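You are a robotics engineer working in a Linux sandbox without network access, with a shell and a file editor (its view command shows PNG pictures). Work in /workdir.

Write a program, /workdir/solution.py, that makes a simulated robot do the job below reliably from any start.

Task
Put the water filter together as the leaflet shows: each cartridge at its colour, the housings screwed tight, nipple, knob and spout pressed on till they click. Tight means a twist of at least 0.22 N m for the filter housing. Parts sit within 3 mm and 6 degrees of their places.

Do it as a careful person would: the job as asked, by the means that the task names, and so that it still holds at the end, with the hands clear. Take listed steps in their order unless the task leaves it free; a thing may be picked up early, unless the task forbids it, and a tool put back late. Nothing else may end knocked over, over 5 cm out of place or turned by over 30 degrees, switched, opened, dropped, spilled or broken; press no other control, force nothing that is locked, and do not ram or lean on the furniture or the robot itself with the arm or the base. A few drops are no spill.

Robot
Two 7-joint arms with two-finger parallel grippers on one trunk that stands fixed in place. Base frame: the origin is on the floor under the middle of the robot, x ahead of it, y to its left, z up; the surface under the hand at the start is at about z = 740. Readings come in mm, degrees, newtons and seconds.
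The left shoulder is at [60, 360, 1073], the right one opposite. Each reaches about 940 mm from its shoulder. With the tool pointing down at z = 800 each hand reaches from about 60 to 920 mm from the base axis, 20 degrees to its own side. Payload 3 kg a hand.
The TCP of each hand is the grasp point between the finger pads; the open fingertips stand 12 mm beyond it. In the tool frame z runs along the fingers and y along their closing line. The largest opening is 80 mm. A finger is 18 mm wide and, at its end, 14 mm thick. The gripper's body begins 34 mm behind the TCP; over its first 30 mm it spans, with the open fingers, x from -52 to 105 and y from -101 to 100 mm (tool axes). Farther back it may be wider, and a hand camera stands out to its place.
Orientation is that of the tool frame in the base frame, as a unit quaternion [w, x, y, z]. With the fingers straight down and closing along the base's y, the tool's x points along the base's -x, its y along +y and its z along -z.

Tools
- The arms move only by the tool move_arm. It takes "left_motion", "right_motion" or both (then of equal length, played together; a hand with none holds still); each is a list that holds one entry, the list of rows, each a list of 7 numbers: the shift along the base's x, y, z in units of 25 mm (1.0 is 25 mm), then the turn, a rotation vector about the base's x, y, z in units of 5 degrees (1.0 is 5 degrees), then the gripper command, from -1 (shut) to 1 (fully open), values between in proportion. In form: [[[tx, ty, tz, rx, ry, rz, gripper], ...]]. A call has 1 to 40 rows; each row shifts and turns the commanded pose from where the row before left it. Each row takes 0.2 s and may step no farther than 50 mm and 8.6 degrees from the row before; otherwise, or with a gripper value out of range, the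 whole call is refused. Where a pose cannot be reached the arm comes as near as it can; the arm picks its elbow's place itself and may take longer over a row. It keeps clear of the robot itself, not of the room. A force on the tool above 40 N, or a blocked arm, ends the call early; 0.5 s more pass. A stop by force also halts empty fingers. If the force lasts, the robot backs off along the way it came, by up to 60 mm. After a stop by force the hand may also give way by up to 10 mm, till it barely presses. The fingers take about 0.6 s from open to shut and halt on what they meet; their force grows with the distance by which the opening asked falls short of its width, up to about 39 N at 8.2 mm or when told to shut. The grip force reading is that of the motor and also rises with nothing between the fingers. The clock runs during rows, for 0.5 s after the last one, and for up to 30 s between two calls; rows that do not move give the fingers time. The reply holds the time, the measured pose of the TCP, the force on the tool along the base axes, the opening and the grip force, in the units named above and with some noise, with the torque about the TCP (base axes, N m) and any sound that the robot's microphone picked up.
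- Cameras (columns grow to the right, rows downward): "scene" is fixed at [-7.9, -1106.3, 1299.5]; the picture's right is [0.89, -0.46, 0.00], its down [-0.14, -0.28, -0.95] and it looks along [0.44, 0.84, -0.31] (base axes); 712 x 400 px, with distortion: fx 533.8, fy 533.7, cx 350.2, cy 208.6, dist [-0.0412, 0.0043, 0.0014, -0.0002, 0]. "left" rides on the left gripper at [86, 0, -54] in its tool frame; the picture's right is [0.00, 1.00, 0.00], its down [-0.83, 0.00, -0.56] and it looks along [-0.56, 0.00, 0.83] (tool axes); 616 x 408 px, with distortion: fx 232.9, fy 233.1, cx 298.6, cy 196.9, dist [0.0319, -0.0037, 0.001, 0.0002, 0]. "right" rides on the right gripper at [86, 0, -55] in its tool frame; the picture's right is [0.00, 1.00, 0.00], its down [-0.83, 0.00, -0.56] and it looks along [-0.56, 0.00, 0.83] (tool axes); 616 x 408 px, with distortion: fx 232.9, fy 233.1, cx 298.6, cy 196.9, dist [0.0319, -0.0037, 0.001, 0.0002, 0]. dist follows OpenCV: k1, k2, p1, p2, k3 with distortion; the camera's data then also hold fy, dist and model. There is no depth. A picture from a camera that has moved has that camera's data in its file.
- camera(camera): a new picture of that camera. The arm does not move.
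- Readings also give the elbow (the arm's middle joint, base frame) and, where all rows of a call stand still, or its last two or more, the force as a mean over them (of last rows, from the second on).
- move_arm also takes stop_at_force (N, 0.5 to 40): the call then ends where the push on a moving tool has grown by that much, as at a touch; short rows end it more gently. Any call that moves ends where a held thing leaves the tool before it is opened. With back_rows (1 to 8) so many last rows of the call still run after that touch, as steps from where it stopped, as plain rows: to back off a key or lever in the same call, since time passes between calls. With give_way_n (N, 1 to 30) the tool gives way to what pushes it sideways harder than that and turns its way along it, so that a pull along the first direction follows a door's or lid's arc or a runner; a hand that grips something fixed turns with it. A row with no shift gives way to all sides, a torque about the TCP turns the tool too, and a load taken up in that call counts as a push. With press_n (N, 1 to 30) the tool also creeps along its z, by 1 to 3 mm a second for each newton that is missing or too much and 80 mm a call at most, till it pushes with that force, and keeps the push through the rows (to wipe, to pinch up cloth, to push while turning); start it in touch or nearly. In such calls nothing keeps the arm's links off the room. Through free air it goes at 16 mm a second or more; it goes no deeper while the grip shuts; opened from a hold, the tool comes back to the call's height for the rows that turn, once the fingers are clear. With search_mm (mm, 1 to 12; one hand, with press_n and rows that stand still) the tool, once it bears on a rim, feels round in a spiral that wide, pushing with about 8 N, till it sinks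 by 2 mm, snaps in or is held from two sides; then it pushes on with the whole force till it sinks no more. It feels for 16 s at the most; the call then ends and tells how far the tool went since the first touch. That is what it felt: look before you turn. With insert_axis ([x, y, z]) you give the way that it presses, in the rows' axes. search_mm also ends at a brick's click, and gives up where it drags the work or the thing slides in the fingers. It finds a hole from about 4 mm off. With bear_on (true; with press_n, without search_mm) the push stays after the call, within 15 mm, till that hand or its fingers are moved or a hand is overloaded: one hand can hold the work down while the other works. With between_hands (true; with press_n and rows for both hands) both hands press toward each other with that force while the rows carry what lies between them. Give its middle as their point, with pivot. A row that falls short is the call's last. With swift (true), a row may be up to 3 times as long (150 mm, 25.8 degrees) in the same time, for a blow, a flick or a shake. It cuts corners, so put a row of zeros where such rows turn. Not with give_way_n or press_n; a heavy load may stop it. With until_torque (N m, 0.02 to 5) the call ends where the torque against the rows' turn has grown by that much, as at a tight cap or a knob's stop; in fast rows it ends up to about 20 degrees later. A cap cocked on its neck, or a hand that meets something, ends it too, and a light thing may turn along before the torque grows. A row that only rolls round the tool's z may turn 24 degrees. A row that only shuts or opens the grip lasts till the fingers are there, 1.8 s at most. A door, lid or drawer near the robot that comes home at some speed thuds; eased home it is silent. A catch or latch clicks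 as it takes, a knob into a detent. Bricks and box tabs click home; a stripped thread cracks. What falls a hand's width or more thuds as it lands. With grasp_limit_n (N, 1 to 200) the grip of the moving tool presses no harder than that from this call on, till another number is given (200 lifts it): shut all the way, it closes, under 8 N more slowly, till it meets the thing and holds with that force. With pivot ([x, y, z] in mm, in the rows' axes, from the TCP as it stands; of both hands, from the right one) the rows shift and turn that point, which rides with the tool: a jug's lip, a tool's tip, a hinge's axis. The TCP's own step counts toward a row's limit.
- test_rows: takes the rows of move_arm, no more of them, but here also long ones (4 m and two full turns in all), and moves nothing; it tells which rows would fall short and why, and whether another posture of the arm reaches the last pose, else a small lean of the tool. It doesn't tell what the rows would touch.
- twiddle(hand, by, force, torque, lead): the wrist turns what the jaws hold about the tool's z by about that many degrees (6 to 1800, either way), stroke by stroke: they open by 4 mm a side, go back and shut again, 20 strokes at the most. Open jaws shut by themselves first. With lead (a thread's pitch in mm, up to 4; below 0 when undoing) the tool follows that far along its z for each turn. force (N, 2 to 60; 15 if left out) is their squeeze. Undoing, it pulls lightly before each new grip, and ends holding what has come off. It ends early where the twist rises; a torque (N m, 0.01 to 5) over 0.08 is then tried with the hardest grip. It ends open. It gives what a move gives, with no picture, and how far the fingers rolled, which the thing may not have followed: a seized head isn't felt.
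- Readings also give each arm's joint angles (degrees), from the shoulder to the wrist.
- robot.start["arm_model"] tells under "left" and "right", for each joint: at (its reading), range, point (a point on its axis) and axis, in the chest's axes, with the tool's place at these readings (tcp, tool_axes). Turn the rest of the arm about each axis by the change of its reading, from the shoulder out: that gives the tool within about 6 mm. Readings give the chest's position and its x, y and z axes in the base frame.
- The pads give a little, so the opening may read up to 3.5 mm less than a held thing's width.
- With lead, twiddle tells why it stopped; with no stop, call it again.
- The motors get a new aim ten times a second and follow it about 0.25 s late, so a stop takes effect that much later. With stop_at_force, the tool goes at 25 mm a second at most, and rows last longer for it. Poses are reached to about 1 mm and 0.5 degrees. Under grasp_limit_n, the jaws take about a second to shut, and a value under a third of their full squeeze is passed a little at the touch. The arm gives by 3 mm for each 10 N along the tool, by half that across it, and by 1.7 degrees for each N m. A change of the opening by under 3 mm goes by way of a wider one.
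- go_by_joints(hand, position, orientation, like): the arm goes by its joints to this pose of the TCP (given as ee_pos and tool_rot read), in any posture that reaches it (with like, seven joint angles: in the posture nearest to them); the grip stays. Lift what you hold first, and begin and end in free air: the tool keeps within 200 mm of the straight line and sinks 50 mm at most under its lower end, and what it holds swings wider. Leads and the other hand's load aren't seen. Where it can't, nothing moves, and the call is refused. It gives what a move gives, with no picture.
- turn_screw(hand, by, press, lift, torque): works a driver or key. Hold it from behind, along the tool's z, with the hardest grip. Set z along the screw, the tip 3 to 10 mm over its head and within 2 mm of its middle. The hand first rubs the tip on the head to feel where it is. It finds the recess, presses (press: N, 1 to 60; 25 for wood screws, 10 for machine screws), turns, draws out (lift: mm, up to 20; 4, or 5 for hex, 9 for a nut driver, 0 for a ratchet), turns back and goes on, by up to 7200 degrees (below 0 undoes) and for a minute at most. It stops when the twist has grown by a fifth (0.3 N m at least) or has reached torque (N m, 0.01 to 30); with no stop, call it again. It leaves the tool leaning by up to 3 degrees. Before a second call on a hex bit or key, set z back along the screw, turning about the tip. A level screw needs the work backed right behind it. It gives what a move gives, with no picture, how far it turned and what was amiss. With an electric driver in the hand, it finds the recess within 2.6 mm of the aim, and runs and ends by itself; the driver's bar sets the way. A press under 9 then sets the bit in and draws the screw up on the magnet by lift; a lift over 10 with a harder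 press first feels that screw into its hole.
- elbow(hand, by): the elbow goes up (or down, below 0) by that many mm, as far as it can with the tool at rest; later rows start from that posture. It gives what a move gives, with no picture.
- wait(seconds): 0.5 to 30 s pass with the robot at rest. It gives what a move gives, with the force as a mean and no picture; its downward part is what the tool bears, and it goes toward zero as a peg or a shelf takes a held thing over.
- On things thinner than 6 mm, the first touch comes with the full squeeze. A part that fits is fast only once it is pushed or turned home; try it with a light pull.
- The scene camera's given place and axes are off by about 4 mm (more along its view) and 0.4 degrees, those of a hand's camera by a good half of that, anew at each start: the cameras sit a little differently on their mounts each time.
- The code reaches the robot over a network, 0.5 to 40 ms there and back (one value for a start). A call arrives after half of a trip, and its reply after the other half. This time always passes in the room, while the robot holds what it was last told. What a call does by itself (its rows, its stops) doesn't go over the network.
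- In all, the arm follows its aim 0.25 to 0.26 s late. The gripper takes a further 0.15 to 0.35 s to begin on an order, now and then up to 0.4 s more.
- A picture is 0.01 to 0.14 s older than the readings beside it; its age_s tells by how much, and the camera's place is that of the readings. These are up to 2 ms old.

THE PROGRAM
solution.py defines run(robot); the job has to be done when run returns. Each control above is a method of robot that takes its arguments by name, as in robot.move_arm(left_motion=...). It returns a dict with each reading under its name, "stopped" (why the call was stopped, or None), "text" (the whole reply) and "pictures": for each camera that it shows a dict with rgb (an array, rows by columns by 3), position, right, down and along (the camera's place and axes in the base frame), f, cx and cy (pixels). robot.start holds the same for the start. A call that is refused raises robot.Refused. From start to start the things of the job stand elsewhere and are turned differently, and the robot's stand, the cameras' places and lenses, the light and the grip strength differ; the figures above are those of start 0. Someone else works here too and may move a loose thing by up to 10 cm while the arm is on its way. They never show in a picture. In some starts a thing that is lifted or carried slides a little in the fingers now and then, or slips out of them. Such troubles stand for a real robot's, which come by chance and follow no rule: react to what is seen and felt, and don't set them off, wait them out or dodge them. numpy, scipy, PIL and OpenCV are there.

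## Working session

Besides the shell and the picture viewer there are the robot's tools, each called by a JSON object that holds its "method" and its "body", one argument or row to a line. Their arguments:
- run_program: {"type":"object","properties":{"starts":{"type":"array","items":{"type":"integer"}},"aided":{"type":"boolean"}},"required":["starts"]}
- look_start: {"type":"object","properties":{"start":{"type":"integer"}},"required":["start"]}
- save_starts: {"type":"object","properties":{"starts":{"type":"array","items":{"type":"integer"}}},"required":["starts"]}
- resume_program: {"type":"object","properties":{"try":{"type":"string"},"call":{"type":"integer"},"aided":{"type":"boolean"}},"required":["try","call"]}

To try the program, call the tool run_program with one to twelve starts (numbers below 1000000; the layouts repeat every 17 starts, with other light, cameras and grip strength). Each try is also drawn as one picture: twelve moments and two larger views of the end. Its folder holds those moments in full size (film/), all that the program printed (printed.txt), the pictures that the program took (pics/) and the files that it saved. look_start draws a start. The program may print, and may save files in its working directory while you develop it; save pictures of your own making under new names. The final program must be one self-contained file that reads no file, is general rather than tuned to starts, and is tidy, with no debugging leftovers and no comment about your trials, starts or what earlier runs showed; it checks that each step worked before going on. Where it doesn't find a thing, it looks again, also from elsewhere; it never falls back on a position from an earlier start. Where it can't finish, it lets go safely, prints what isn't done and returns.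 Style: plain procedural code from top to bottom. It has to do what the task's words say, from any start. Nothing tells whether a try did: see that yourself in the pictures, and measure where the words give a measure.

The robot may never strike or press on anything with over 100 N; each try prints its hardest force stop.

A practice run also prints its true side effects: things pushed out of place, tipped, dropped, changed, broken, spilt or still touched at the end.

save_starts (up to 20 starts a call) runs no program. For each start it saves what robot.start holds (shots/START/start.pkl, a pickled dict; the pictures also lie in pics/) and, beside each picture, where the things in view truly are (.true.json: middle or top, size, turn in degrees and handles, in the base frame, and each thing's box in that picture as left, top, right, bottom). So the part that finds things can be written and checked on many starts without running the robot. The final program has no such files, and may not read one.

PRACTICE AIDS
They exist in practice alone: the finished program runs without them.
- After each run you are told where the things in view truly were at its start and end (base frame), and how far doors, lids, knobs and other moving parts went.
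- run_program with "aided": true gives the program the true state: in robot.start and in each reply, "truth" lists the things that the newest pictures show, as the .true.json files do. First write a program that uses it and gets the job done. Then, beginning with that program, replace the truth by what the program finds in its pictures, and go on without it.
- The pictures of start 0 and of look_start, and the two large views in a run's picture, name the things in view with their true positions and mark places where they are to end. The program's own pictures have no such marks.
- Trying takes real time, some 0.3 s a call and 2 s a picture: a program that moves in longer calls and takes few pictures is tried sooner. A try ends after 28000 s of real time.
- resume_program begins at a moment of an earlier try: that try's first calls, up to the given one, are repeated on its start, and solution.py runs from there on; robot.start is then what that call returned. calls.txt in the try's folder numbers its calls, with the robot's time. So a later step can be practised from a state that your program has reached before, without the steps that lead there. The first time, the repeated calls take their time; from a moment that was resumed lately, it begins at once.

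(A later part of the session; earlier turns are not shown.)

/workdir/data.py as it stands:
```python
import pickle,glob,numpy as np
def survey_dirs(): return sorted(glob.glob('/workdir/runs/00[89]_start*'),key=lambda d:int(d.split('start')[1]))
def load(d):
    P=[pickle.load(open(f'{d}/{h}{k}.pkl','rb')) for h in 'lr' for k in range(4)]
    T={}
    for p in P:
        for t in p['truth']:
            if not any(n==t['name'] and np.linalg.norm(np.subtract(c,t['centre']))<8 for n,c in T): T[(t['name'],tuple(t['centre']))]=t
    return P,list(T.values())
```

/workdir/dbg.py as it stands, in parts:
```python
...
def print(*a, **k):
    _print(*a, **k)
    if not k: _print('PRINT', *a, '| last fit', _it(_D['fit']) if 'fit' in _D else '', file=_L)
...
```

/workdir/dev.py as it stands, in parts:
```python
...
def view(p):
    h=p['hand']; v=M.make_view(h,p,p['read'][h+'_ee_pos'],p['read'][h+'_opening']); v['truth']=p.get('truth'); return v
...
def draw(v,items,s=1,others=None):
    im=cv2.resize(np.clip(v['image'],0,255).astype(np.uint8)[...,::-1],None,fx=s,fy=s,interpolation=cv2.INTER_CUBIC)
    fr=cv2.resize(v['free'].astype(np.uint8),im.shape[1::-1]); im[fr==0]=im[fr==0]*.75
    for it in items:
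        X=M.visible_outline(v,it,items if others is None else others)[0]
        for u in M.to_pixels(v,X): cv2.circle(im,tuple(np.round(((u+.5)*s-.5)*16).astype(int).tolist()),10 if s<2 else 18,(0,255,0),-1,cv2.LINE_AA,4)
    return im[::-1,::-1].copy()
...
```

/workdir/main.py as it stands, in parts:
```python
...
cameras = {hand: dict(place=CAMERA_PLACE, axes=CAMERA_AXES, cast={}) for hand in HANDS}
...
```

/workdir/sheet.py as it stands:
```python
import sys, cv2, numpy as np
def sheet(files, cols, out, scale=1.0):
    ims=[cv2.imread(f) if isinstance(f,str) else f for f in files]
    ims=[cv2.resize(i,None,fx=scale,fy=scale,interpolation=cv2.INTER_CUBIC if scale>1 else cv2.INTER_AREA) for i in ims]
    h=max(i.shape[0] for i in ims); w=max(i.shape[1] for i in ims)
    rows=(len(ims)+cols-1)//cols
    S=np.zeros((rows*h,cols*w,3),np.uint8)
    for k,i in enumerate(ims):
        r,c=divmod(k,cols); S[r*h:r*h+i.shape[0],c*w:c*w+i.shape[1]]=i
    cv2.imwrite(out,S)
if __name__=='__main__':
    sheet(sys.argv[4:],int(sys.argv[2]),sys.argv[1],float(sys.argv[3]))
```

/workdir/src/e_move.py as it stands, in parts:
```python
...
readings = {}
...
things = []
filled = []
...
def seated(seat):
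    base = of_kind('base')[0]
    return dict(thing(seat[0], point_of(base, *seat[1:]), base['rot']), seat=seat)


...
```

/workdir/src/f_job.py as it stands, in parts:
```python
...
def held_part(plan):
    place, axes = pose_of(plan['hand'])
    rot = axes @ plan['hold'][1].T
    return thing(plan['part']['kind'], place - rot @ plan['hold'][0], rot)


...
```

```bash
cd /workdir; grep -v '^   *#' runs/014_start6/log.txt | cut -c1-190 | head -130
```

```text
 onseat ring [622.2 -0.0 770.3] t0.4 m0.59 s4.2 sure0.03 err[110.2 -364.0 14.9] truetilt0 yaw-95.0 off [0.4 0.1 -1.7]
 onseat ring [622.0 -0.2 776.9] t0.3 m0.50 s4.6 sure0.02 err[110.0 -364.2 21.4] truetilt0 yaw-95.0 off [0.2 -0.1 4.9]
 onseat ring [637.4 85.4 771.8] t0.8 m0.55 s4.2 sure0.03 err[125.4 -278.6 16.3] truetilt0 yaw-95.0 off [0.3 -0.2 -0.2]
 onseat ring [637.2 85.6 776.9] t0.3 m0.55 s4.7 sure0.03 err[125.2 -278.4 21.4] truetilt0 yaw-95.0 off [0.1 0.1 4.9]
 onseat ring [652.7 171.4 774.9] t0.6 m0.56 s4.7 sure0.03 err[140.7 -192.6 19.4] truetilt0 yaw-95.0 off [0.5 0.2 2.8]
 onseat ring [652.6 171.4 776.2] t0.4 m0.59 s4.9 sure0.03 err[140.6 -192.6 20.8] truetilt0 yaw-95.0 off [0.3 0.2 4.2]
SURVEY 0 bas [662 81 740] t0 0.69 | lea [894 132 740] t0 0.73 | boa [604 444 740] t0 0.64 | boa [608 -216 740] t0 0.57 | rin [527 539 756] t0 0.77 | rin [520 451 756] t0 0.76 | rin [513 363 
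CARRY #14 real36 ring left c3.7 h10 [527 539 767] lean0 yaw-89 -> [622 -0 783] lean0 yaw-89 ('ring', -87.0, 25.0, 32.0)
 close ring [526.6 538.7 756.6] t0.0 m0.72 s1.0 sure0.58 err[-0.4 -0.3 1.1] truetilt0 yaw-95.0 moved [-0.5 0.1 0.5]
 inhand shift[0.6 -0.0 -0.4] turn[0.6 -1.1 0.3] m0.79 err[0.5 0.2 0.6] truetilt1 yaw-95.0
 base base [661.6 81.3 739.8] t0.0 m0.70 s0.4 sure0.69 err[-1.4 -0.7 -0.2] truetilt0 yaw80.0 h79.8
 base base [661.8 80.8 740.0] t0.0 m0.88 s0.5 sure0.69 err[-1.2 -0.2 0.0] truetilt0 yaw80.0 h80.0
 onseat ring [621.6 -0.2 772.9] t1.7 m0.75 s0.7 sure0.42 err[0.6 -0.1 1.5] truetilt0 yaw-94.0 off [-0.4 0.4 0.9]
CARRY #32 real88 ring left c3.7 h10 [513 363 767] lean0 yaw-99 -> [637 85 783] lean0 yaw-95 ('ring', 0.0, 25.0, 32.0)
 close ring [511.9 363.5 756.7] t0.0 m0.73 s1.0 sure0.58 err[-0.1 -0.5 1.2] truetilt0 yaw-95.0 moved [-0.7 0.4 0.3]
 inhand shift[0.5 -0.0 -0.0] turn[0.0 -0.9 0.2] m0.77 err[-0.3 -0.4 0.3] truetilt0 yaw-92.0
 base base [661.3 81.1 740.1] t0.0 m0.74 s0.7 sure0.69 err[-1.7 0.1 0.1] truetilt0 yaw80.0 h79.9
 base base [661.6 80.9 740.1] t0.0 m0.88 s0.8 sure0.69 err[-1.4 -1.1 0.1] truetilt0 yaw80.0 h79.9
 onseat ring [637.1 85.5 770.4] t1.4 m0.71 s0.6 sure0.39 err[-0.9 -1.4 -1.0] truetilt0 yaw-96.0 off [0.0 0.3 -1.7]
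CARRY #51 real134 ring left c6.0 h13 [520 451 769] lean0 yaw-31 -> [652 171 785] lean0 yaw-56 ('ring', 87.0, 25.0, 32.0)
 close ring [519.5 450.9 756.7] t0.0 m0.75 s1.0 sure0.60 err[0.5 -0.1 1.3] truetilt0 yaw-95.0 moved [-0.4 0.2 0.5]
 inhand shift[0.7 0.1 -0.7] turn[0.5 -0.5 0.4] m0.80 err[0.2 -0.1 0.5] truetilt1 yaw-118.0
 base base [661.8 81.3 740.2] t0.1 m0.70 s0.5 sure0.69 err[-1.2 -0.7 0.2] truetilt0 yaw80.0 h79.8
 base base [662.0 81.1 740.2] t0.1 m0.88 s0.6 sure0.69 err[-1.0 -0.8 0.2] truetilt0 yaw80.0 h79.9
 onseat ring [652.8 171.9 773.6] t1.9 m0.85 s0.7 sure0.47 err[-0.3 -0.0 2.2] truetilt0 yaw-118.0 off [0.1 0.7 1.5]
CARRY #67 real173 sediment cartridge right c0.0 h86 [488 159 826] lean0 yaw88 -> [622 -0 872] lean0 yaw88 ('sediment cartridge', -87.0, 25.0, 46.0)
 close sedimen [487.7 160.3 740.4] t0.0 m0.62 s1.0 sure0.50 err[-0.3 0.3 0.9] truetilt0 yaw168.0 moved [-0.5 1.0 0.3]
 inhand shift[2.6 0.1 -0.8] turn[0.2 -1.0 -0.0] m0.73 err[0.4 -2.1 2.0] truetilt0 yaw169.0
 base base [662.5 82.0 740.2] t0.1 m0.87 s0.4 sure0.69 err[-0.4 0.0 0.2] truetilt0 yaw80.0 h79.8
 base base [662.6 82.3 740.2] t0.1 m0.90 s0.6 sure0.69 err[-0.4 0.4 0.2] truetilt0 yaw80.0 h79.8
 onseat sedimen [622.6 1.1 789.5] t2.0 m0.64 s1.0 sure0.39 err[0.4 -1.7 4.0] truetilt0 yaw170.0 off [-0.0 -0.1 3.2]
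PRINT Looking again: the sediment cartridge does not look right on its seat | last fit sedimen [622.6 1.1 789.5] t2.0 m0.64 s1.0 sure0.00 err[0.4 -1.7 4.0] truetilt0 yaw170.0
 onseat ceramic [652.9 171.3 783.0] t0.2 m0.11 s2.1 sure0.01 err[38.7 -274.6 35.5] truetilt0 yaw23.0 off [-0.0 -0.0 -3.3]
 onseat ceramic [652.9 171.3 791.1] t0.4 m0.09 s2.4 sure0.01 err[39.3 -274.7 43.6] truetilt0 yaw23.0 off [0.0 0.0 4.8]
 onseat carbon  [637.5 85.7 780.8] t1.2 m0.17 s1.6 sure0.02 err[-47.6 -468.4 33.3] truetilt0 yaw-136.0 off [-0.2 0.0 -5.5]
 onseat carbon  [637.5 85.8 796.2] t0.8 m0.16 s1.8 sure0.02 err[-47.0 -467.7 48.7] truetilt0 yaw-136.0 off [-0.2 0.1 9.9]
 onseat sedimen [622.4 -0.0 786.1] t0.2 m0.65 s3.5 sure0.61 err[0.4 -0.8 0.6] truetilt0 yaw170.0 off [-0.1 -0.0 -0.2]
 onseat sedimen [622.4 -0.1 786.9] t0.5 m0.64 s3.5 sure0.59 err[0.3 -0.6 1.4] truetilt0 yaw170.0 off [-0.1 -0.1 0.6]
SURVEY 3 bas [662 81 740] t0 0.64 | lea [895 131 740] t0 0.77 | boa [604 444 739] t0 0.62 | boa [608 -215 740] t0 0.61 | hou [682 -249 748] t0 0.70 | hou [530 -401 739] t0 0.69 | hou [693 -1
CARRY #106 real255 sediment cartridge right c-25.0 h86 [622 0 872] lean0 yaw76 -> [622 -0 872] lean0 yaw79 ('sediment cartridge', -87.0, 25.0, 46.0)
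PRINT Looking again: the sediment cartridge is no longer where it was | last fit sedimen [620.8 -4.8 786.1] t0.2 m0.44 s1.0 sure0.61 err[-1.2 -5.6 0.6] truetilt0 yaw170.0
 onseat ceramic [652.7 171.4 784.3] t1.3 m0.10 s4.6 sure0.00 err[38.0 -273.7 36.8] truetilt0 yaw23.0 off [-0.1 0.1 -2.0]
 onseat ceramic [652.7 171.1 793.4] t1.9 m0.11 s4.5 sure0.01 err[38.8 -276.6 45.9] truetilt0 yaw23.0 off [-0.1 -0.2 7.1]
 onseat carbon  [637.6 85.6 783.7] t0.2 m0.13 s3.6 sure0.01 err[-46.4 -468.6 36.2] truetilt0 yaw-136.0 off [-0.0 -0.0 -2.6]
 onseat carbon  [637.7 85.6 793.1] t1.3 m0.15 s3.9 sure0.01 err[-45.3 -468.9 45.6] truetilt0 yaw-136.0 off [0.1 0.0 6.8]
 onseat sedimen [622.3 -0.0 786.1] t0.4 m0.65 s4.6 sure0.61 err[0.3 -0.7 0.6] truetilt0 yaw170.0 off [-0.1 0.0 -0.3]
 onseat sedimen [622.3 -0.0 786.4] t0.4 m0.64 s4.6 sure0.61 err[0.3 -0.7 0.9] truetilt0 yaw170.0 off [-0.1 0.0 0.0]
SURVEY 3 bas [662 81 740] t0 0.74 | lea [894 130 740] t0 0.71 | boa [604 444 739] t0 0.70 | boa [608 -216 739] t0 0.63 | hou [693 -127 747] t0 0.69 | hou [682 -248 747] t0 0.67 | hou [531 -4
CARRY #123 real310 sediment cartridge left c-25.0 h86 [622 1 872] lean0 yaw-83 -> [622 -0 872] lean0 yaw-83 ('sediment cartridge', -87.0, 25.0, 46.0)
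 close sedimen [621.7 3.1 786.1] t0.4 m0.58 s1.0 sure0.46 err[-0.3 2.5 0.6] truetilt0 yaw170.0 moved [-0.7 3.1 0.0]
 inhand shift[0.2 -0.0 -1.3] turn[0.1 -1.2 0.1] m0.75 err[-0.0 2.7 1.5] truetilt0 yaw171.0
 base base [661.7 81.2 740.2] t0.0 m0.86 s0.5 sure0.74 err[-1.3 -0.8 0.2] truetilt0 yaw80.0 h79.9
 base base [661.8 81.2 740.2] t0.0 m0.89 s0.5 sure0.74 err[-1.2 -0.8 0.2] truetilt0 yaw80.0 h79.9
 onseat sedimen [621.9 0.1 789.1] t1.6 m0.66 s1.0 sure0.53 err[-0.2 1.6 3.6] truetilt0 yaw171.0 off [-0.0 0.2 2.9]
CARRY #144 real361 ceramic cartridge left c0.0 h86 [615 446 834] lean0 yaw-57 -> [652 171 872] lean0 yaw-58 ('ceramic cartridge', 87.0, 25.0, 46.0)
 close ceramic [614.3 446.5 748.1] t0.0 m0.78 s0.8 sure0.58 err[0.3 0.5 0.6] truetilt0 yaw23.0 moved [-0.5 0.7 0.3]
 inhand shift[1.0 -0.0 -1.9] turn[-0.4 -0.4 -0.1] m0.84 err[-0.5 1.2 0.9] truetilt1 yaw22.0
 base base [662.0 81.1 740.1] t0.0 m0.81 s0.5 sure0.74 err[-1.0 -0.9 0.1] truetilt0 yaw80.0 h79.9
 base base [662.1 81.0 740.0] t0.0 m0.85 s0.5 sure0.74 err[-0.9 -1.0 0.0] truetilt0 yaw80.0 h80.0
 onseat ceramic [652.6 171.5 788.4] t1.0 m0.84 s0.8 sure0.64 err[-0.8 1.3 2.9] truetilt0 yaw22.0 off [0.0 0.4 2.4]
CARRY #166 real403 carbon cartridge left c0.0 h86 [684 553 834] lean0 yaw-56 -> [637 85 872] lean0 yaw-60 ('carbon cartridge', 0.0, 25.0, 46.0)
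 close carbon  [683.3 554.0 748.2] t0.0 m0.82 s0.8 sure0.61 err[-0.7 0.0 0.7] truetilt0 yaw-136.0 moved [-0.8 0.9 0.2]
 inhand shift[1.4 0.0 -1.4] turn[-0.1 -0.8 -0.0] m0.85 err[-0.6 0.3 1.6] truetilt1 yaw-141.0
 base base [662.0 80.9 740.0] t0.0 m0.79 s0.4 sure0.74 err[-0.9 -1.1 0.0] truetilt0 yaw80.0 h79.8
 base base [661.8 81.0 740.1] t0.0 m0.78 s0.5 sure0.74 err[-1.2 -1.0 0.1] truetilt0 yaw80.0 h79.8
 onseat carbon  [637.3 85.8 788.3] t1.1 m0.86 s0.8 sure0.64 err[-1.1 0.8 2.8] truetilt0 yaw-140.0 off [0.1 0.4 2.2]
CARRY #187 real452 housing right c1.1 h117 [531 -401 857] lean0 yaw63 -> [622 -0 894] lean0 yaw61 ('housing', -87.0, 25.0, 37.0)
 close housing [529.8 -401.7 739.6] t0.0 m0.78 s0.8 sure0.58 err[-0.2 -0.7 -0.4] truetilt0 yaw41.0 moved [-0.8 -0.9 -0.1]
 inhand shift[1.1 0.0 -1.4] turn[-0.2 -0.4 0.0] m0.80 err[-0.3 -0.9 0.8] truetilt0 yaw39.0
 base base [662.8 81.7 740.1] t0.0 m0.71 s0.4 sure0.74 err[-0.2 -0.3 0.1] truetilt0 yaw80.0 h79.8
 inhand shift[1.2 0.0 -1.4] turn[-0.2 -0.5 0.1] m0.79 err[-0.5 -0.9 1.1] truetilt1 yaw40.0
 base base [662.8 82.3 740.2] t0.0 m0.69 s0.2 sure0.74 err[-0.2 0.3 0.2] truetilt0 yaw80.0 h79.5
 base base [661.5 81.6 740.2] t0.0 m0.88 s0.5 sure0.74 err[-0.5 0.6 0.2] truetilt0 yaw80.0 h79.5
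 onseat housing [621.2 0.1 776.5] t0.2 m0.73 s0.8 sure0.54 err[0.2 -0.1 -0.5] truetilt0 yaw29.0 off [0.1 -0.5 -0.7]
CARRY #221 real619 housing right c1.1 h117 [682 -248 864] lean0 yaw66 -> [637 86 894] lean0 yaw70 ('housing', 0.0, 25.0, 37.0)
 close housing [681.7 -248.5 747.6] t0.0 m0.76 s0.8 sure0.59 err[-0.3 -0.5 -0.4] truetilt0 yaw1.0 moved [-0.5 -0.3 0.2]
 inhand shift[0.6 -0.0 -0.1] turn[0.2 -0.2 -0.1] m0.79 err[-0.6 -1.3 0.8] truetilt0 yaw5.0
 base base [661.8 81.8 740.2] t0.0 m0.87 s0.3 sure0.74 err[-0.2 0.8 0.2] truetilt0 yaw80.0 h79.3
 inhand shift[0.6 -0.0 -0.0] turn[0.2 -0.3 0.0] m0.82 err[-0.3 -1.2 0.4] truetilt1 yaw4.0
 base base [661.7 81.8 740.1] t0.0 m0.80 s0.2 sure0.74 err[-0.3 0.8 0.1] truetilt0 yaw80.0 h79.5
 base base [661.1 81.8 740.1] t0.0 m0.90 s0.4 sure0.74 err[-0.9 0.8 0.1] truetilt0 yaw80.0 h79.5
 onseat housing [636.8 85.9 776.4] t0.2 m0.71 s0.8 sure0.49 err[0.7 -0.3 -0.6] truetilt0 yaw-2.0 off [0.2 -0.4 -0.8]
CARRY #257 real801 housing right c7.1 h117 [693 -127 864] lean0 yaw85 -> [515 225 857] lean0 yaw90 
 close housing [693.2 -127.5 747.3] t0.0 m0.78 s0.8 sure0.60 err[0.2 -0.5 -0.7] truetilt0 yaw-90.0 moved [0.0 -0.3 0.1]
 inhand shift[1.2 0.0 -1.4] turn[-1.1 -0.2 -0.0] m0.90 err[0.2 -1.0 1.1] truetilt2 yaw-86.0
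CARRY #278 real857 housing left c1.1 h117 [515 225 857] lean0 yaw-57 -> [652 172 894] lean0 yaw-60 ('housing', 87.0, 25.0, 37.0)
 close housing [514.8 226.7 739.8] t0.0 m0.81 s0.8 sure0.59 err[-0.2 0.7 -0.2] truetilt0 yaw-86.0 moved [-0.2 1.7 -0.2]
 inhand shift[0.5 0.0 -0.4] turn[-0.1 -0.1 0.0] m0.85 err[-0.7 0.6 0.4] truetilt1 yaw-90.0
 base base [661.3 80.7 740.1] t0.0 m0.87 s0.2 sure0.74 err[-0.7 -0.3 0.1] truetilt0 yaw80.0 h80.1
 inhand shift[0.6 -0.0 -0.3] turn[0.1 -0.2 -0.1] m0.77 err[-0.9 0.3 -0.1] truetilt0 yaw-89.0
 base base [662.2 80.3 740.1] t0.0 m0.83 s0.2 sure0.74 err[0.2 -0.7 0.1] truetilt0 yaw80.0 h80.3
 base base [659.9 81.5 740.1] t0.0 m0.84 s0.2 sure0.74 err[-1.1 -0.5 0.1] truetilt0 yaw80.0 h79.6
 onseat housing [651.1 172.0 776.0] t0.2 m0.79 s0.8 sure0.58 err[0.2 -0.1 -1.0] truetilt0 yaw-101.0 off [-0.0 0.4 -1.1]
CARRY #310 real1015 nipple right c6.0 h17 [479 -87 765] lean15 yaw110 -> [685 -30 789] lean15 yaw111 ('nipple', -105.0, -45.0, 32.0)
 close nipple [478.2 -86.9 748.1] t0.0 m0.75 s0.9 sure0.60 err[0.2 0.1 0.3] truetilt0 yaw116.0 moved [-0.3 0.4 0.2]
 inhand shift[0.4 0.0 -0.9] turn[-0.1 -0.3 0.3] m0.67 err[0.3 -0.1 0.1] truetilt1 yaw117.0
 base base [660.7 82.0 740.3] t0.0 m0.89 s0.3 sure0.74 err[-0.3 0.1 0.3] truetilt0 yaw80.0 h79.5
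 base base [660.3 82.2 740.2] t0.0 m0.86 s0.2 sure0.74 err[-0.7 0.2 0.2] truetilt0 yaw80.0 h79.5
 onseat nipple [685.7 -29.3 772.2] t0.5 m0.76 s0.9 sure0.57 err[-0.4 0.9 0.3] truetilt0 yaw117.0 off [0.3 -0.1 -0.1]
 close knob [465.5 -255.8 747.9] t0.0 m0.96 s1.0 sure0.77 err[0.5 0.2 -0.1] truetilt0 yaw116.0 moved [-0.3 0.4 -0.0]
CARRY #329 real1066 knob left c10.1 h15 [465 -256 763] lean15 yaw-83 -> [713 118 787] lean15 yaw-202 ('knob', 45.0, -45.0, 32.0)
 close knob [465.0 -256.0 747.9] t0.0 m0.90 s1.0 sure0.72 err[-0.0 0.0 -0.1] truetilt0 yaw116.0 moved [-0.5 -0.2 0.0]
 inhand shift[0.1 0.1 -1.5] turn[-0.3 -1.4 1.3] m0.84 err[0.6 -0.1 0.9] truetilt1 yaw-4.0
 base base [659.7 82.3 740.1] t0.0 m0.95 s0.4 sure0.74 err[-1.2 0.3 0.1] truetilt0 yaw80.0 h79.4
 base base [659.8 82.3 740.2] t0.0 m0.95 s0.4 sure0.74 err[-1.2 0.3 0.2] truetilt0 yaw80.0 h79.5
 onseat knob [712.3 118.3 772.0] t0.5 m0.98 s1.0 sure0.78 err[-0.6 0.3 0.0] truetilt0 yaw-3.0 off [0.1 -0.1 -0.1]
CARRY #352 real1135 spout right c9.0 h153 [572 -296 901] lean29 yaw179 -> [723 181 925] lean30 yaw-10 ('spout', 108.0, -45.0, 32.0)
 close spout [570.9 -294.5 747.7] t0.7 m0.79 s0.8 sure0.59 err[-1.2 0.0 -0.1] truetilt1 yaw-90.0 moved [-1.9 0.5 0.0]
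 inhand shift[-4.9 -0.2 4.0] turn[0.6 2.6 1.1] m0.75 err[3.5 -1.2 -2.7] truetilt1 yaw80.0
PRINT Looking again: the base is no longer where it was | last fit base [659.8 82.3 740.2] t0.0 m0.00 s0.0 sure0.74 err[-1.2 0.3 0.2] truetilt0 yaw80.0
Traceback (most recent call last):
  File "solution.py", line 1528, in run
    try: _run(_Robot(robot))
         ~~~~^^^^^^^^^^^^^^^
  File "solution.py", line 1427, in run
    survey(robot, setbacks)
    ~~~~~~^^^^^^^^^^^^^^^^^
  File "solution.py", line 1491, in new
    if before: before(*a, **k)
               ~~~~~~^^^^^^^^^
  File "solution.py", line 1525, in _limit
    if _count[0] > _MAXSURVEY: raise SystemError('too many surveys')
                               ^^^^^^^^^^^^^^^^^^^^^^^^^^^^^^^^^^^^^
SystemError: too many surveys
```

View /workdir/runs/014_start10/film.png

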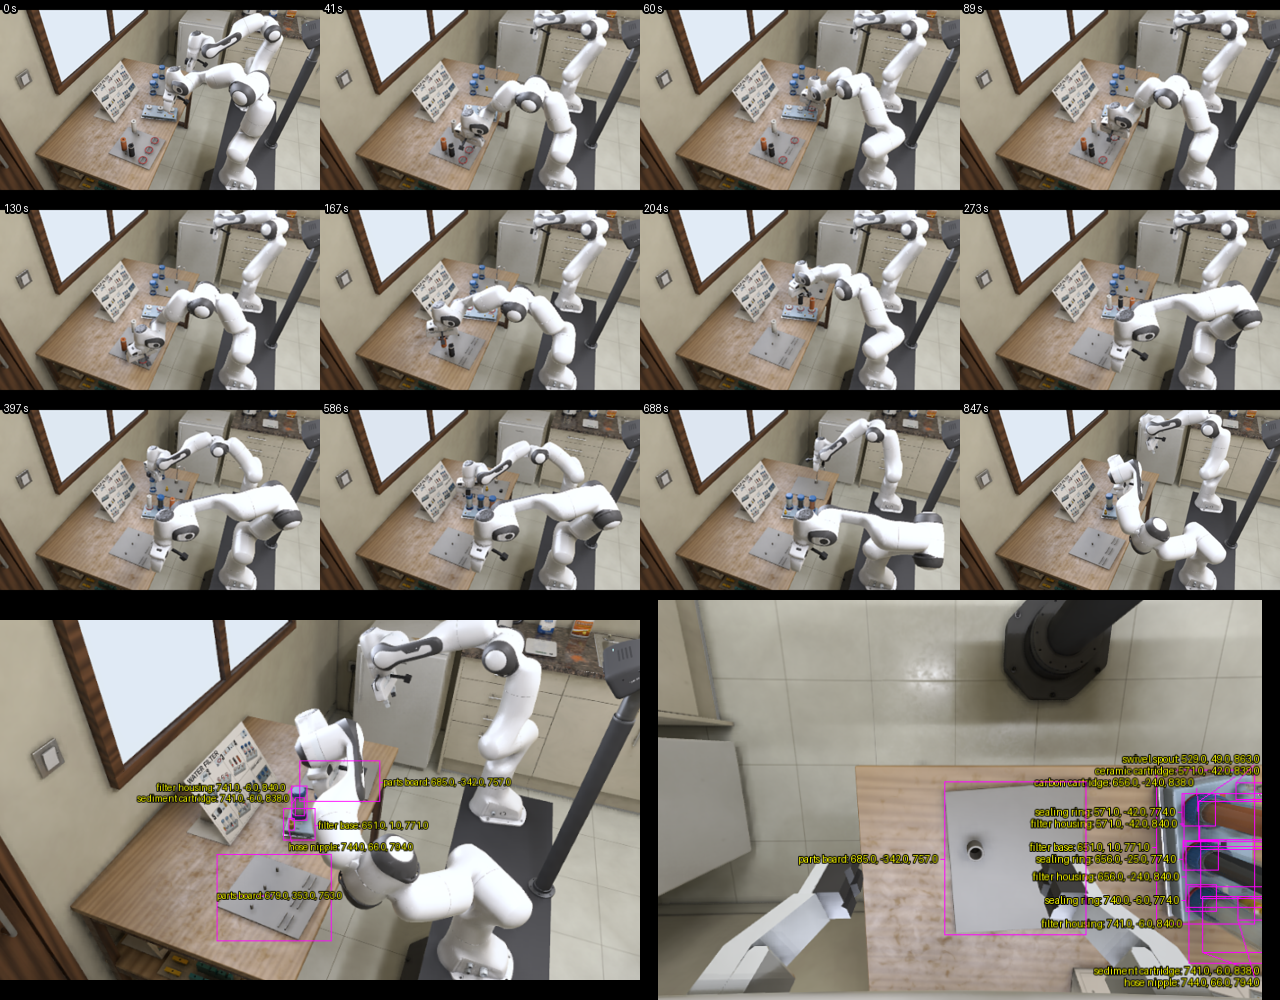

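```bash
cd /workdir; grep -n ' l [0-9]' runs/014_start10/log.txt | awk 'NR%14==0' | cut -c1-130; echo; sed -n '/CARRY.*nipple/,$p' runs/014_start10/log.txt | grep -v ' [rl] 1  p' | cut -c1-250 | head -110
```

```text
34:    #25 t49 l 1 grasp=25 p[593.7 358.9 767.1] F[0 0 0] o55.0 j[4 31 -3 129 4 21 -99] 
57:    #42 t78 l 2  p[589.1 269.2 817.5] F[1 -0 -1] o71.2 j[11 24 -1 129 2 27 -83] 
74:    #57 t98 l 25 stop_=3 p[656.9 -25.0 794.3] F[1 -0 0] o54.8 j[28 50 6 86 -8 45 -80] stopped in row 7 (left hand): touch
97:    #74 t140 l 1  p[743.3 -6.3 800.6] F[-0 -0 -0] o55.6 j[31 60 -4 66 3 51 -7] 
117:    #90 t167 l 9 stop_=10 p[750.3 407.8 866.2] F[-1 0 -1] o35.5 j[-1 39 -3 93 2 48 -64] 
140:    #107 t197 l 2  p[681.2 435.1 835.2] F[1 0 -0] o49.9 j[2 33 -9 110 8 38 -45] 
163:    #124 t241 l 2  p[757.8 238.6 834.6] F[-0 -0 0] o49.7 j[12 45 -3 88 3 47 -25] 
180:    #139 t257 l 1  p[744.7 -6.4 890.7] F[-0 0 0] o34.7 j[29 56 -2 58 2 66 -3] 
358:    #282 t646 l 1 grasp=200 p[578.6 -316.2 763.2] F[-0 0 3] o27.1 j[53 75 -0 52 -27 28 47] 
379:    #298 t676 l 21  p[401.8 637.9 1123.2] F[0 0 0] o43.9 j[-147 46 123 130 -38 81 -8] 
453:    #365 t795 l 14  p[549.3 402.0 1055.7] F[1 0 1] o80.2 j[-77 55 96 107 -42 106 32] 

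CARRY #251 real829 nipple right c17.8 h21 [698 -285 769] lean45 yaw109 -> [742 69 793] lean45 yaw137 ('nipple', -105.0, -45.0, 32.0)
    #252 t594 r 12  p[698.0 -285.7 824.6] F[0 0 -0] o79.7 j[20 39 -5 104 -58 52 -50] 
  #253 pic 39 right
 close nipple [698.7 -288.0 747.9] t0.0 m0.70 s1.0 sure0.55 err[-0.3 0.0 0.1] truetilt0 yaw-43.0 moved [-0.4 1.1 0.0]
    #254 t595 r 2  p[696.1 -283.8 819.5] F[1 1 0] o38.1 j[20 40 -5 104 -58 52 -49] 
    #255 t598 r 10 stop_=6 p[696.9 -283.1 778.6] F[1 0 -0] o38.1 j[20 45 -5 101 -59 50 -46] 
    #256 t599 r 2  p[698.1 -283.6 768.0] F[-0 -0 -0] o38.1 j[20 46 -6 100 -59 50 -46] 
    #258 t601 r 1 grasp=200 p[697.3 -283.8 768.4] F[0 1 -0] o21.2 j[20 46 -6 101 -59 50 -46] 
    #259 t603 r 9 stop_=10 p[695.5 -282.8 801.5] F[0 0 -0] o21.2 j[20 42 -5 103 -58 51 -48] 
    #260 t607 r 18  p[743.4 69.2 832.7] F[0 -0 0] o21.3 j[39 69 4 49 -54 68 -72] 
  #261 pic 40 right
 inhand shift[4.9 -0.1 -3.7] turn[0.1 -1.9 0.3] m0.82 err[0.4 -0.4 4.6] truetilt1 yaw-15.0
 base base [651.4 0.1 740.0] t0.1 m0.96 s0.2 sure0.74 err[-0.6 -0.9 0.0] truetilt0 yaw-168.0 h-168.2
    #262 t610 r 4  p[741.2 69.1 801.6] F[1 0 -0] o21.3 j[40 73 2 47 -55 67 -70] 
    #263 t612 r 25 stop_=3 p[741.3 68.9 793.3] F[4 3 0] o21.3 j[40 74 2 46 -55 66 -70] stopped in row 10 (right hand): touch
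    #264 t614 r 4 press=12 searc=2 p[741.9 68.9 791.8] F[0 -0 1] o21.3 j[40 75 2 45 -55 67 -70] the right tool went since the first touch: [0.5, 0.1, -0.8] | heard: snap | stopped in row 4 (right hand): it sank and bears again, or is held from two si
    #265 t615 r 13 stop_=3.5 p[741.9 68.9 791.8] F[-1 -1 -0] o21.3 j[40 75 2 45 -55 66 -70] stopped in row 4 (right hand): touch
    #266 t616 r 1 grasp=200 p[741.9 69.0 791.9] F[-0 0 -0] o38.3 j[40 75 2 45 -55 66 -70] 
    #267 t618 r 5  p[741.1 69.4 847.3] F[-0 0 -0] o38.3 j[40 67 2 52 -54 68 -71] 
  #268 pic 41 right
 base base [651.3 0.4 740.0] t0.1 m0.95 s0.2 sure0.74 err[-0.6 -0.6 -0.0] truetilt0 yaw-168.0 h-168.2
 onseat nipple [744.8 66.0 772.8] t0.3 m0.68 s0.9 sure0.54 err[-0.1 1.0 1.0] truetilt0 yaw-14.0 off [-0.1 0.0 1.1]
    #269 t624 r 25  p[581.3 -321.3 819.7] F[0 -0 1] o79.5 j[3 22 1 132 -1 26 -55] 
  #270 pic 42 right
 close knob [579.7 -316.5 748.0] t0.0 m0.98 s1.0 sure0.78 err[0.7 0.5 -0.0] truetilt0 yaw-167.0 moved [-0.4 0.6 0.1]
CARRY #270 real883 knob left c7.0 h15 [580 -317 763] lean30 yaw-28 -> [598 35 787] lean30 yaw-83 ('knob', 45.0, -45.0, 32.0)
    #271 t630 r 17  p[399.2 -632.7 1116.7] F[0 0 0] o79.5 j[-21 -22 -16 134 -7 67 -33] 
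    #272 t637 l 29  p[581.8 -317.4 824.3] F[1 -1 -0] o80.1 j[52 67 2 58 -27 31 45] 
  #273 pic 43 left
 close knob [579.3 -316.4 747.9] t0.0 m0.94 s1.0 sure0.75 err[0.3 0.6 -0.1] truetilt0 yaw-167.0 moved [-0.4 0.2 -0.1]
    #274 t638 l 2  p[579.2 -315.9 812.8] F[-0 -1 -1] o43.8 j[53 68 1 58 -28 30 46] 
    #275 t640 l 10 stop_=6 p[577.7 -314.8 766.5] F[-1 -1 0] o43.8 j[53 74 0 53 -27 28 47] 
    #276 t641 l 2  p[579.3 -317.2 763.4] F[-1 0 -1] o43.8 j[53 75 -0 51 -27 29 47] 
    #282 t646 l 1 grasp=200 p[578.6 -316.2 763.2] F[-0 0 3] o27.1 j[53 75 -0 52 -27 28 47] 
    #283 t648 l 9 stop_=10 p[578.8 -316.5 795.3] F[0 -0 0] o27.1 j[53 70 0 56 -27 29 47] 
    #284 t653 l 20  p[596.9 35.0 819.9] F[1 -1 -0] o27.1 j[-18 46 45 120 -11 12 -59] 
  #285 pic 44 left
 inhand shift[-0.5 -0.0 -0.3] turn[0.1 1.2 -0.7] m0.90 err[-0.1 0.7 0.4] truetilt0 yaw137.0
 base base [651.7 -0.2 740.3] t0.1 m0.88 s0.4 sure0.74 err[-0.3 -1.2 0.3] truetilt0 yaw-168.0 h-168.1
    #286 t655 l 3  p[600.2 35.1 804.9] F[-1 -0 -0] o27.1 j[-18 48 44 119 -11 11 -60] 
    #292 t662 l 25 stop_=3 p[598.1 36.0 790.5] F[-0 -0 -1] o27.1 j[-17 50 43 119 -12 10 -61] stopped in row 17 (left hand): touch
    #293 t664 l 4 press=12 searc=2 p[598.4 35.9 787.3] F[0 -0 1] o27.1 j[-16 50 42 119 -12 10 -61] the left tool went since the first touch: [0.2, 0.0, -0.7] | heard: snap | stopped in row 4 (left hand): it sank and bears again, or is held from two s
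    #294 t666 l 13 stop_=3.5 p[598.4 35.9 787.3] F[0 -0 -0] o27.1 j[-16 50 42 119 -12 10 -61] stopped in row 6 (left hand): touch
    #295 t667 l 1 grasp=200 p[597.9 36.8 787.2] F[1 0 0] o43.9 j[-16 50 42 119 -12 9 -61] 
    #296 t668 l 5  p[598.0 36.6 839.6] F[0 0 0] o43.9 j[-21 44 48 121 -10 14 -59] 
  #297 pic 45 left
 base base [651.6 -0.0 740.3] t0.1 m0.84 s0.4 sure0.74 err[0.7 -1.0 0.3] truetilt0 yaw-168.0 h-168.1
 onseat knob [598.3 34.9 772.5] t0.7 m0.88 s1.0 sure0.61 err[0.3 0.0 0.5] truetilt0 yaw137.0 off [-0.0 0.1 0.2]
CARRY #297 real939 spout right c1.8 h151 [654 -424 899] lean1 yaw184 -> [537 22 923] lean0 yaw102 ('spout', 108.0, -45.0, 32.0)
    #298 t676 l 21  p[401.8 637.9 1123.2] F[0 0 0] o43.9 j[-147 46 123 130 -38 81 -8] 
    #299 t682 r 28  p[653.0 -423.1 956.6] F[0 -0 1] o79.5 j[2 16 -8 116 3 47 -192] 
  #300 pic 46 right
 close spout [653.8 -424.1 748.2] t1.1 m0.85 s0.7 sure0.64 err[-0.9 -0.2 0.1] truetilt2 yaw-86.0 moved [-2.7 0.2 0.0]
    #301 t684 r 2  p[651.2 -424.3 950.5] F[-0 0 0] o27.0 j[2 16 -8 117 3 46 -193] 
    #302 t686 r 10 stop_=6 p[650.4 -423.5 906.4] F[1 0 -0] o27.0 j[1 20 -7 118 4 41 -193] 
    #303 t687 r 2  p[649.7 -424.8 899.7] F[1 0 0] o27.0 j[1 20 -7 119 4 40 -193] 
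    #309 t692 r 1 grasp=200 p[650.8 -423.6 898.8] F[1 1 1] o10.4 j[1 21 -7 119 4 40 -193] 
    #310 t694 r 9 stop_=10 p[651.5 -424.0 931.9] F[0 0 -1] o10.4 j[1 17 -7 118 3 44 -192] 
    #311 t699 r 21  p[534.7 21.2 958.1] F[-0 -1 -1] o10.4 j[29 18 10 113 -4 50 -60] 
  #312 pic 47 right
 inhand shift[0.0 -0.1 0.5] turn[0.1 0.9 1.5] m0.78 err[1.1 0.7 -1.4] truetilt1 yaw-168.0
 base base [651.3 0.1 740.3] t0.1 m0.91 s0.1 sure0.74 err[0.3 -0.9 0.3] truetilt0 yaw-168.0 h-168.0
    #313 t702 r 3  p[537.5 21.6 942.4] F[-1 1 -1] o10.4 j[29 19 10 113 -4 48 -63] 
    #319 t710 r 25 stop_=3 p[534.6 21.9 923.8] F[1 0 -0] o10.4 j[29 21 10 114 -4 45 -62] stopped in row 21 (right hand): touch
    #320 t712 r 4 press=12 searc=2 p[535.9 22.6 922.6] F[-1 0 1] o10.4 j[29 21 11 113 -4 46 -62] the right tool went since the first touch: [0.8, 0.4, -0.8] | heard: snap | stopped in row 4 (right hand): it sank and bears again, or is held from two s
    #321 t713 r 13 stop_=3.5 p[535.9 22.6 922.6] F[-1 1 0] o10.4 j[29 21 11 113 -4 46 -62] stopped in row 5 (right hand): touch
    #322 t714 r 1 grasp=200 p[535.9 22.6 922.7] F[-1 -0 0] o26.5 j[29 21 11 113 -4 46 -62] 
    #323 t715 r 5  p[536.0 22.1 978.8] F[1 0 -1] o26.5 j[28 17 11 111 -3 53 -63] 
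  #324 pic 48 right
 base base [651.1 0.6 740.3] t0.1 m0.99 s0.1 sure0.74 err[0.2 -0.4 0.3] truetilt0 yaw-168.0 h-167.8
 onseat spout [536.0 21.8 776.2] t0.1 m0.78 s0.9 sure0.60 err[0.3 0.1 3.7] truetilt0 yaw-166.0 off [-0.1 0.1 3.8]
PRINT Looking again: the spout does not look right on its seat | last fit spout [536.0 21.8 776.2] t0.1 m0.78 s0.9 sure0.00 err[0.3 0.1 3.7] truetilt0 yaw-166.0
    #325 t718 r 11 stop_=15 p[536.8 21.8 1027.9] F[0 1 0] o26.5 j[27 13 12 108 -2 59 -64] 
    #326 t723 r 21  p[400.0 -644.6 1120.5] F[0 -0 0] o26.5 j[-16 -22 -22 132 -8 68 -33] 
    #327 t726 l 10  p[486.0 575.9 1055.4] F[0 -1 -0] o80.2 j[-102 18 85 115 -23 89 -8] 
  #328 pic 49 left
  #329 pic 50 right
    #330 t728 l 6  p[670.8 574.4 1036.6] F[0 1 -1] o80.2 j[-59 43 60 80 -36 92 1] 
  #331 pic 51 left
  #332 pic 52 right
    #333 t730 l 8  p[668.1 263.3 1035.8] F[-0 0 0] o80.2 j[-42 40 66 90 -31 87 29] 
  #334 pic 53 left
  #335 pic 54 right
    #336 t732 l 6  p[486.5 265.9 1051.8] F[0 0 1] o80.2 j[-83 26 101 123 -16 86 29] 
  #337 pic 55 left
  #338 pic 56 right
    #339 t757 l 12  p[553.4 403.1 1058.5] F[-0 2 -0] o80.2 j[-76 30 83 108 -24 94 16] 
  #340 pic 57 left
  #341 pic 58 right
    #342 t759 l 6  p[734.5 406.0 1034.5] F[-0 1 0] o80.2 j[-40 51 61 68 -39 97 15] 
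  #343 pic 59 left
  #344 pic 60 right
    #345 t762 l 8  p[736.2 96.8 1037.2] F[0 0 -1] o80.2 j[-2 61 56 42 -39 104 33] 
  #346 pic 61 left
  #347 pic 62 right
    #348 t764 l 6  p[550.0 95.4 1054.4] F[0 1 -0] o80.2 j[-35 41 77 97 -23 92 48] 
  #349 pic 63 left
  #350 pic 64 right
    #351 t773 l 14  p[437.5 654.6 1084.5] F[0 -0 1] o80.2 j[-112 48 101 111 -47 108 1] 
  #352 pic 65 left
  #353 pic 66 right
    #354 t775 l 6  p[618.5 657.4 1066.1] F[1 0 -1] o80.2 j[-77 54 81 81 -53 103 1] 
  #355 pic 67 left
  #356 pic 68 right
    #357 t778 l 8  p[620.5 339.1 1061.0] F[1 1 -0] o80.2 j[-64 49 89 100 -42 94 32] 
  #358 pic 69 left
  #359 pic 70 right
    #360 t780 l 6  p[434.9 347.9 1092.8] F[0 -0 0] o80.2 j[-96 52 115 127 -31 102 38] 
  #361 pic 71 left
  #362 pic 72 right
```

```bash
cd /workdir; export OMP_NUM_THREADS=1; cat >> dev.py <<'E'
def pic(run,n):
    p=pickle.load(open(f'/workdir/runs/{run}/p{n:03d}.pkl','rb')); p['rgb']=cv2.imdecode(p['rgb'],1)
    for h in M.HANDS: M.cameras[h].update(p['cameras'][h])
    M.readings.update(p['read']); M.things[:]=p['things']; M.filled[:]=p['filled']
    return p,view(p)
E
grep -B3 -A1 "limit" runs/014_start6/log.txt | cut -c1-230; grep twiddle runs/014_*/log.txt | cut -c20-220; grep -A8 -E '^    #(276|286|313) ' runs/014_start10/log.txt | cut -c1-70; grep -c press= runs/014*/log.txt
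python3 - <<'E'
from dev import *
s=pickle.load(open('shots/3/start.pkl','rb')); print(s['arm_model']['left']['range'],s['arm_model']['right']['range'][-1])
n6=len(glob.glob('runs/014_start6/p*.pkl'))
ims=[]
for r,n in (('014_start6',n6),('014_start10',46),('014_start10',47),('014_start10',48),('014_start10',50),('014_start10',55)):
    p,v=pic(r,n); it=list(M.things)
    if n in(n6,47): it.append(M.held_part(p['plan']))
    if n==48: it.append(M.seated(p['plan']['goal']['seat']))
    ims.append(draw(v,it))
sheet(ims,3,'v/x.png')
E
```

```text
    #26 t55 l 3  p[621.3 0.7 800.6] F[0 -0 0] o55.2 j[28 42 5 99 -7 40 -52] 
    #27 t56 l 1  p[621.9 -0.3 800.5] F[0 0 -1] o55.2 j[28 42 5 98 -7 40 -52] 
    #28 t58 l 25 stop_=3 p[620.6 0.8 793.3] F[0 -1 0] o55.2 j[28 43 5 99 -7 39 -52] stopped in row 9 (left hand): touch
    #29 t65 l 4 press=8 searc=4 p[623.1 -0.6 784.4] F[-1 1 -0] o55.0 j[28 44 6 97 -7 39 -52] the left tool went since the first touch: [2.2, -1.3, 0.0] | stopped in row 4 (left hand): the force on the tool passed its limit at 40 N
    #30 t66 l 1 grasp=200 p[623.1 -0.6 784.4] F[-0 1 0] o71.4 j[28 44 6 97 -7 39 -52] 
--
    #45 t88 l 1  p[636.6 85.5 800.8] F[0 -0 1] o54.9 j[22 38 4 106 -5 36 -66] 
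    #46 t88 l 1  p[636.7 84.9 800.3] F[1 -0 0] o54.9 j[22 38 4 106 -5 36 -66] 
    #47 t91 l 25 stop_=3 p[636.7 84.6 793.9] F[1 1 -1] o54.9 j[22 39 4 106 -5 35 -66] stopped in row 9 (left hand): touch
    #48 t100 l 4 press=8 searc=4 p[638.3 87.4 784.2] F[-1 -1 0] o54.9 j[21 40 5 106 -5 34 -68] the left tool went since the first touch: [1.3, 2.9, -0.1] | stopped in row 4 (left hand): the force on the tool passed its limit at 40
    #49 t100 l 1 grasp=200 p[638.3 87.5 784.2] F[-0 1 1] o70.9 j[21 40 5 106 -5 34 -68] 
--
  File "solution.py", line 1491, in new
    if before: before(*a, **k)
               ~~~~~~^^^^^^^^^
  File "solution.py", line 1525, in _limit
    if _count[0] > _MAXSURVEY: raise SystemError('too many surveys')
g.txt:    #178 t377 r twiddle by=1080 force=30 torqu=0.33 lead=3 p[657.8 -23.5 895.1] F[0 -0 0] o66.9 j[14 37 19 94 -15 51 -69] fingers rolled: 728.0 | strokes: 7 | stopped: the twist at the wrist rose
g.txt:    #212 t480 r twiddle by=1080 force=30 torqu=0.33 lead=3 p[571.5 -42.1 895.0] F[-0 -0 -0] o68.6 j[8 24 24 116 -14 42 -65] fingers rolled: 724.0 | strokes: 7 | stopped: the twist at the wrist ro
g.txt:    #248 t586 r twiddle by=1080 force=30 torqu=0.33 lead=3 p[742.1 -5.9 894.5] F[0 -0 0] o68.1 j[16 54 19 64 -17 65 -70] fingers rolled: 709.0 | strokes: 7 | stopped: the twist at the wrist rose 
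.txt:    #218 t457 r twiddle by=1080 force=30 torqu=0.33 lead=3 p[620.8 -0.0 895.4] F[0 0 0] o68.5 j[10 35 26 100 -19 50 -63] fingers rolled: 719.0 | strokes: 7 | stopped: the twist at the wrist rose t
.txt:    #254 t566 r twiddle by=1080 force=30 torqu=0.33 lead=3 p[636.2 85.8 894.4] F[-0 -1 1] o67.8 j[18 46 26 81 -21 57 -68] fingers rolled: 709.0 | strokes: 7 | stopped: the twist at the wrist rose 
.txt:    #307 t729 l twiddle by=1080 force=30 torqu=0.33 lead=3 p[651.5 171.1 893.8] F[0 0 0] o67.9 j[8 26 10 111 -7 44 -49] fingers rolled: 724.0 | strokes: 7 | stopped: the twist at the wrist rose to
    #276 t641 l 2  p[579.3 -317.2 763.4] F[-1 0 -1] o43.8 j[53 75 -0 5
    #277 t642 l 1  p[579.2 -317.2 763.5] F[0 1 -1] o43.9 j[53 75 -0 51
    #278 t642 l 1  p[579.9 -316.1 763.3] F[-1 0 -0] o43.7 j[53 75 -0 5
    #279 t643 l 1  p[579.9 -316.3 763.1] F[0 0 2] o43.7 j[53 75 -0 51 
    #280 t644 l 1  p[579.3 -315.3 763.2] F[1 1 2] o43.8 j[53 75 -0 52 
    #281 t645 l 1  p[579.3 -315.3 763.2] F[-0 1 5] o43.9 j[53 75 -0 52
    #282 t646 l 1 grasp=200 p[578.6 -316.2 763.2] F[-0 0 3] o27.1 j[53
    #283 t648 l 9 stop_=10 p[578.8 -316.5 795.3] F[0 -0 0] o27.1 j[53 
    #284 t653 l 20  p[596.9 35.0 819.9] F[1 -1 -0] o27.1 j[-18 46 45 1
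--
    #286 t655 l 3  p[600.2 35.1 804.9] F[-1 -0 -0] o27.1 j[-18 48 44 1
    #287 t656 l 1  p[598.6 35.7 805.0] F[1 1 0] o27.1 j[-18 48 44 120 
    #288 t656 l 1  p[599.2 34.6 805.8] F[1 0 -0] o27.1 j[-18 48 44 120
    #289 t657 l 1  p[599.1 34.7 805.8] F[0 -0 -0] o27.1 j[-18 48 44 12
    #290 t658 l 1  p[598.1 34.5 804.7] F[0 -1 0] o27.1 j[-18 48 44 120
    #291 t658 l 1  p[598.1 34.4 805.7] F[0 -0 -0] o27.1 j[-18 48 44 12
    #292 t662 l 25 stop_=3 p[598.1 36.0 790.5] F[-0 -0 -1] o27.1 j[-17
    #293 t664 l 4 press=12 searc=2 p[598.4 35.9 787.3] F[0 -0 1] o27.1
    #294 t666 l 13 stop_=3.5 p[598.4 35.9 787.3] F[0 -0 -0] o27.1 j[-1
--
    #313 t702 r 3  p[537.5 21.6 942.4] F[-1 1 -1] o10.4 j[29 19 10 113
    #314 t702 r 1  p[537.2 21.6 941.0] F[-0 -0 -0] o10.4 j[29 20 10 11
    #315 t703 r 1  p[536.9 23.0 942.3] F[1 0 -1] o10.4 j[29 20 10 113 
    #316 t704 r 1  p[537.4 21.5 942.1] F[1 0 0] o10.4 j[29 19 10 113 -
    #317 t704 r 1  p[536.6 21.2 941.9] F[-1 -1 -0] o10.4 j[29 19 10 11
    #318 t705 r 1  p[535.9 22.2 941.6] F[-2 1 0] o10.4 j[29 19 10 113 
    #319 t710 r 25 stop_=3 p[534.6 21.9 923.8] F[1 0 -0] o10.4 j[29 21
    #320 t712 r 4 press=12 searc=2 p[535.9 22.6 922.6] F[-1 0 1] o10.4
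    #321 t713 r 13 stop_=3.5 p[535.9 22.6 922.6] F[-1 1 0] o10.4 j[29 
runs/014_start10/log.txt:7
runs/014_start6/log.txt:5
[[-164.0, 164.0], [-99.0, 99.0], [-164.0, 164.0], [6.0, 174.0], [-164.0, 164.0], [-33.0, 179.0], [-209.0, 119.0]] [-209.0, 119.0]
```

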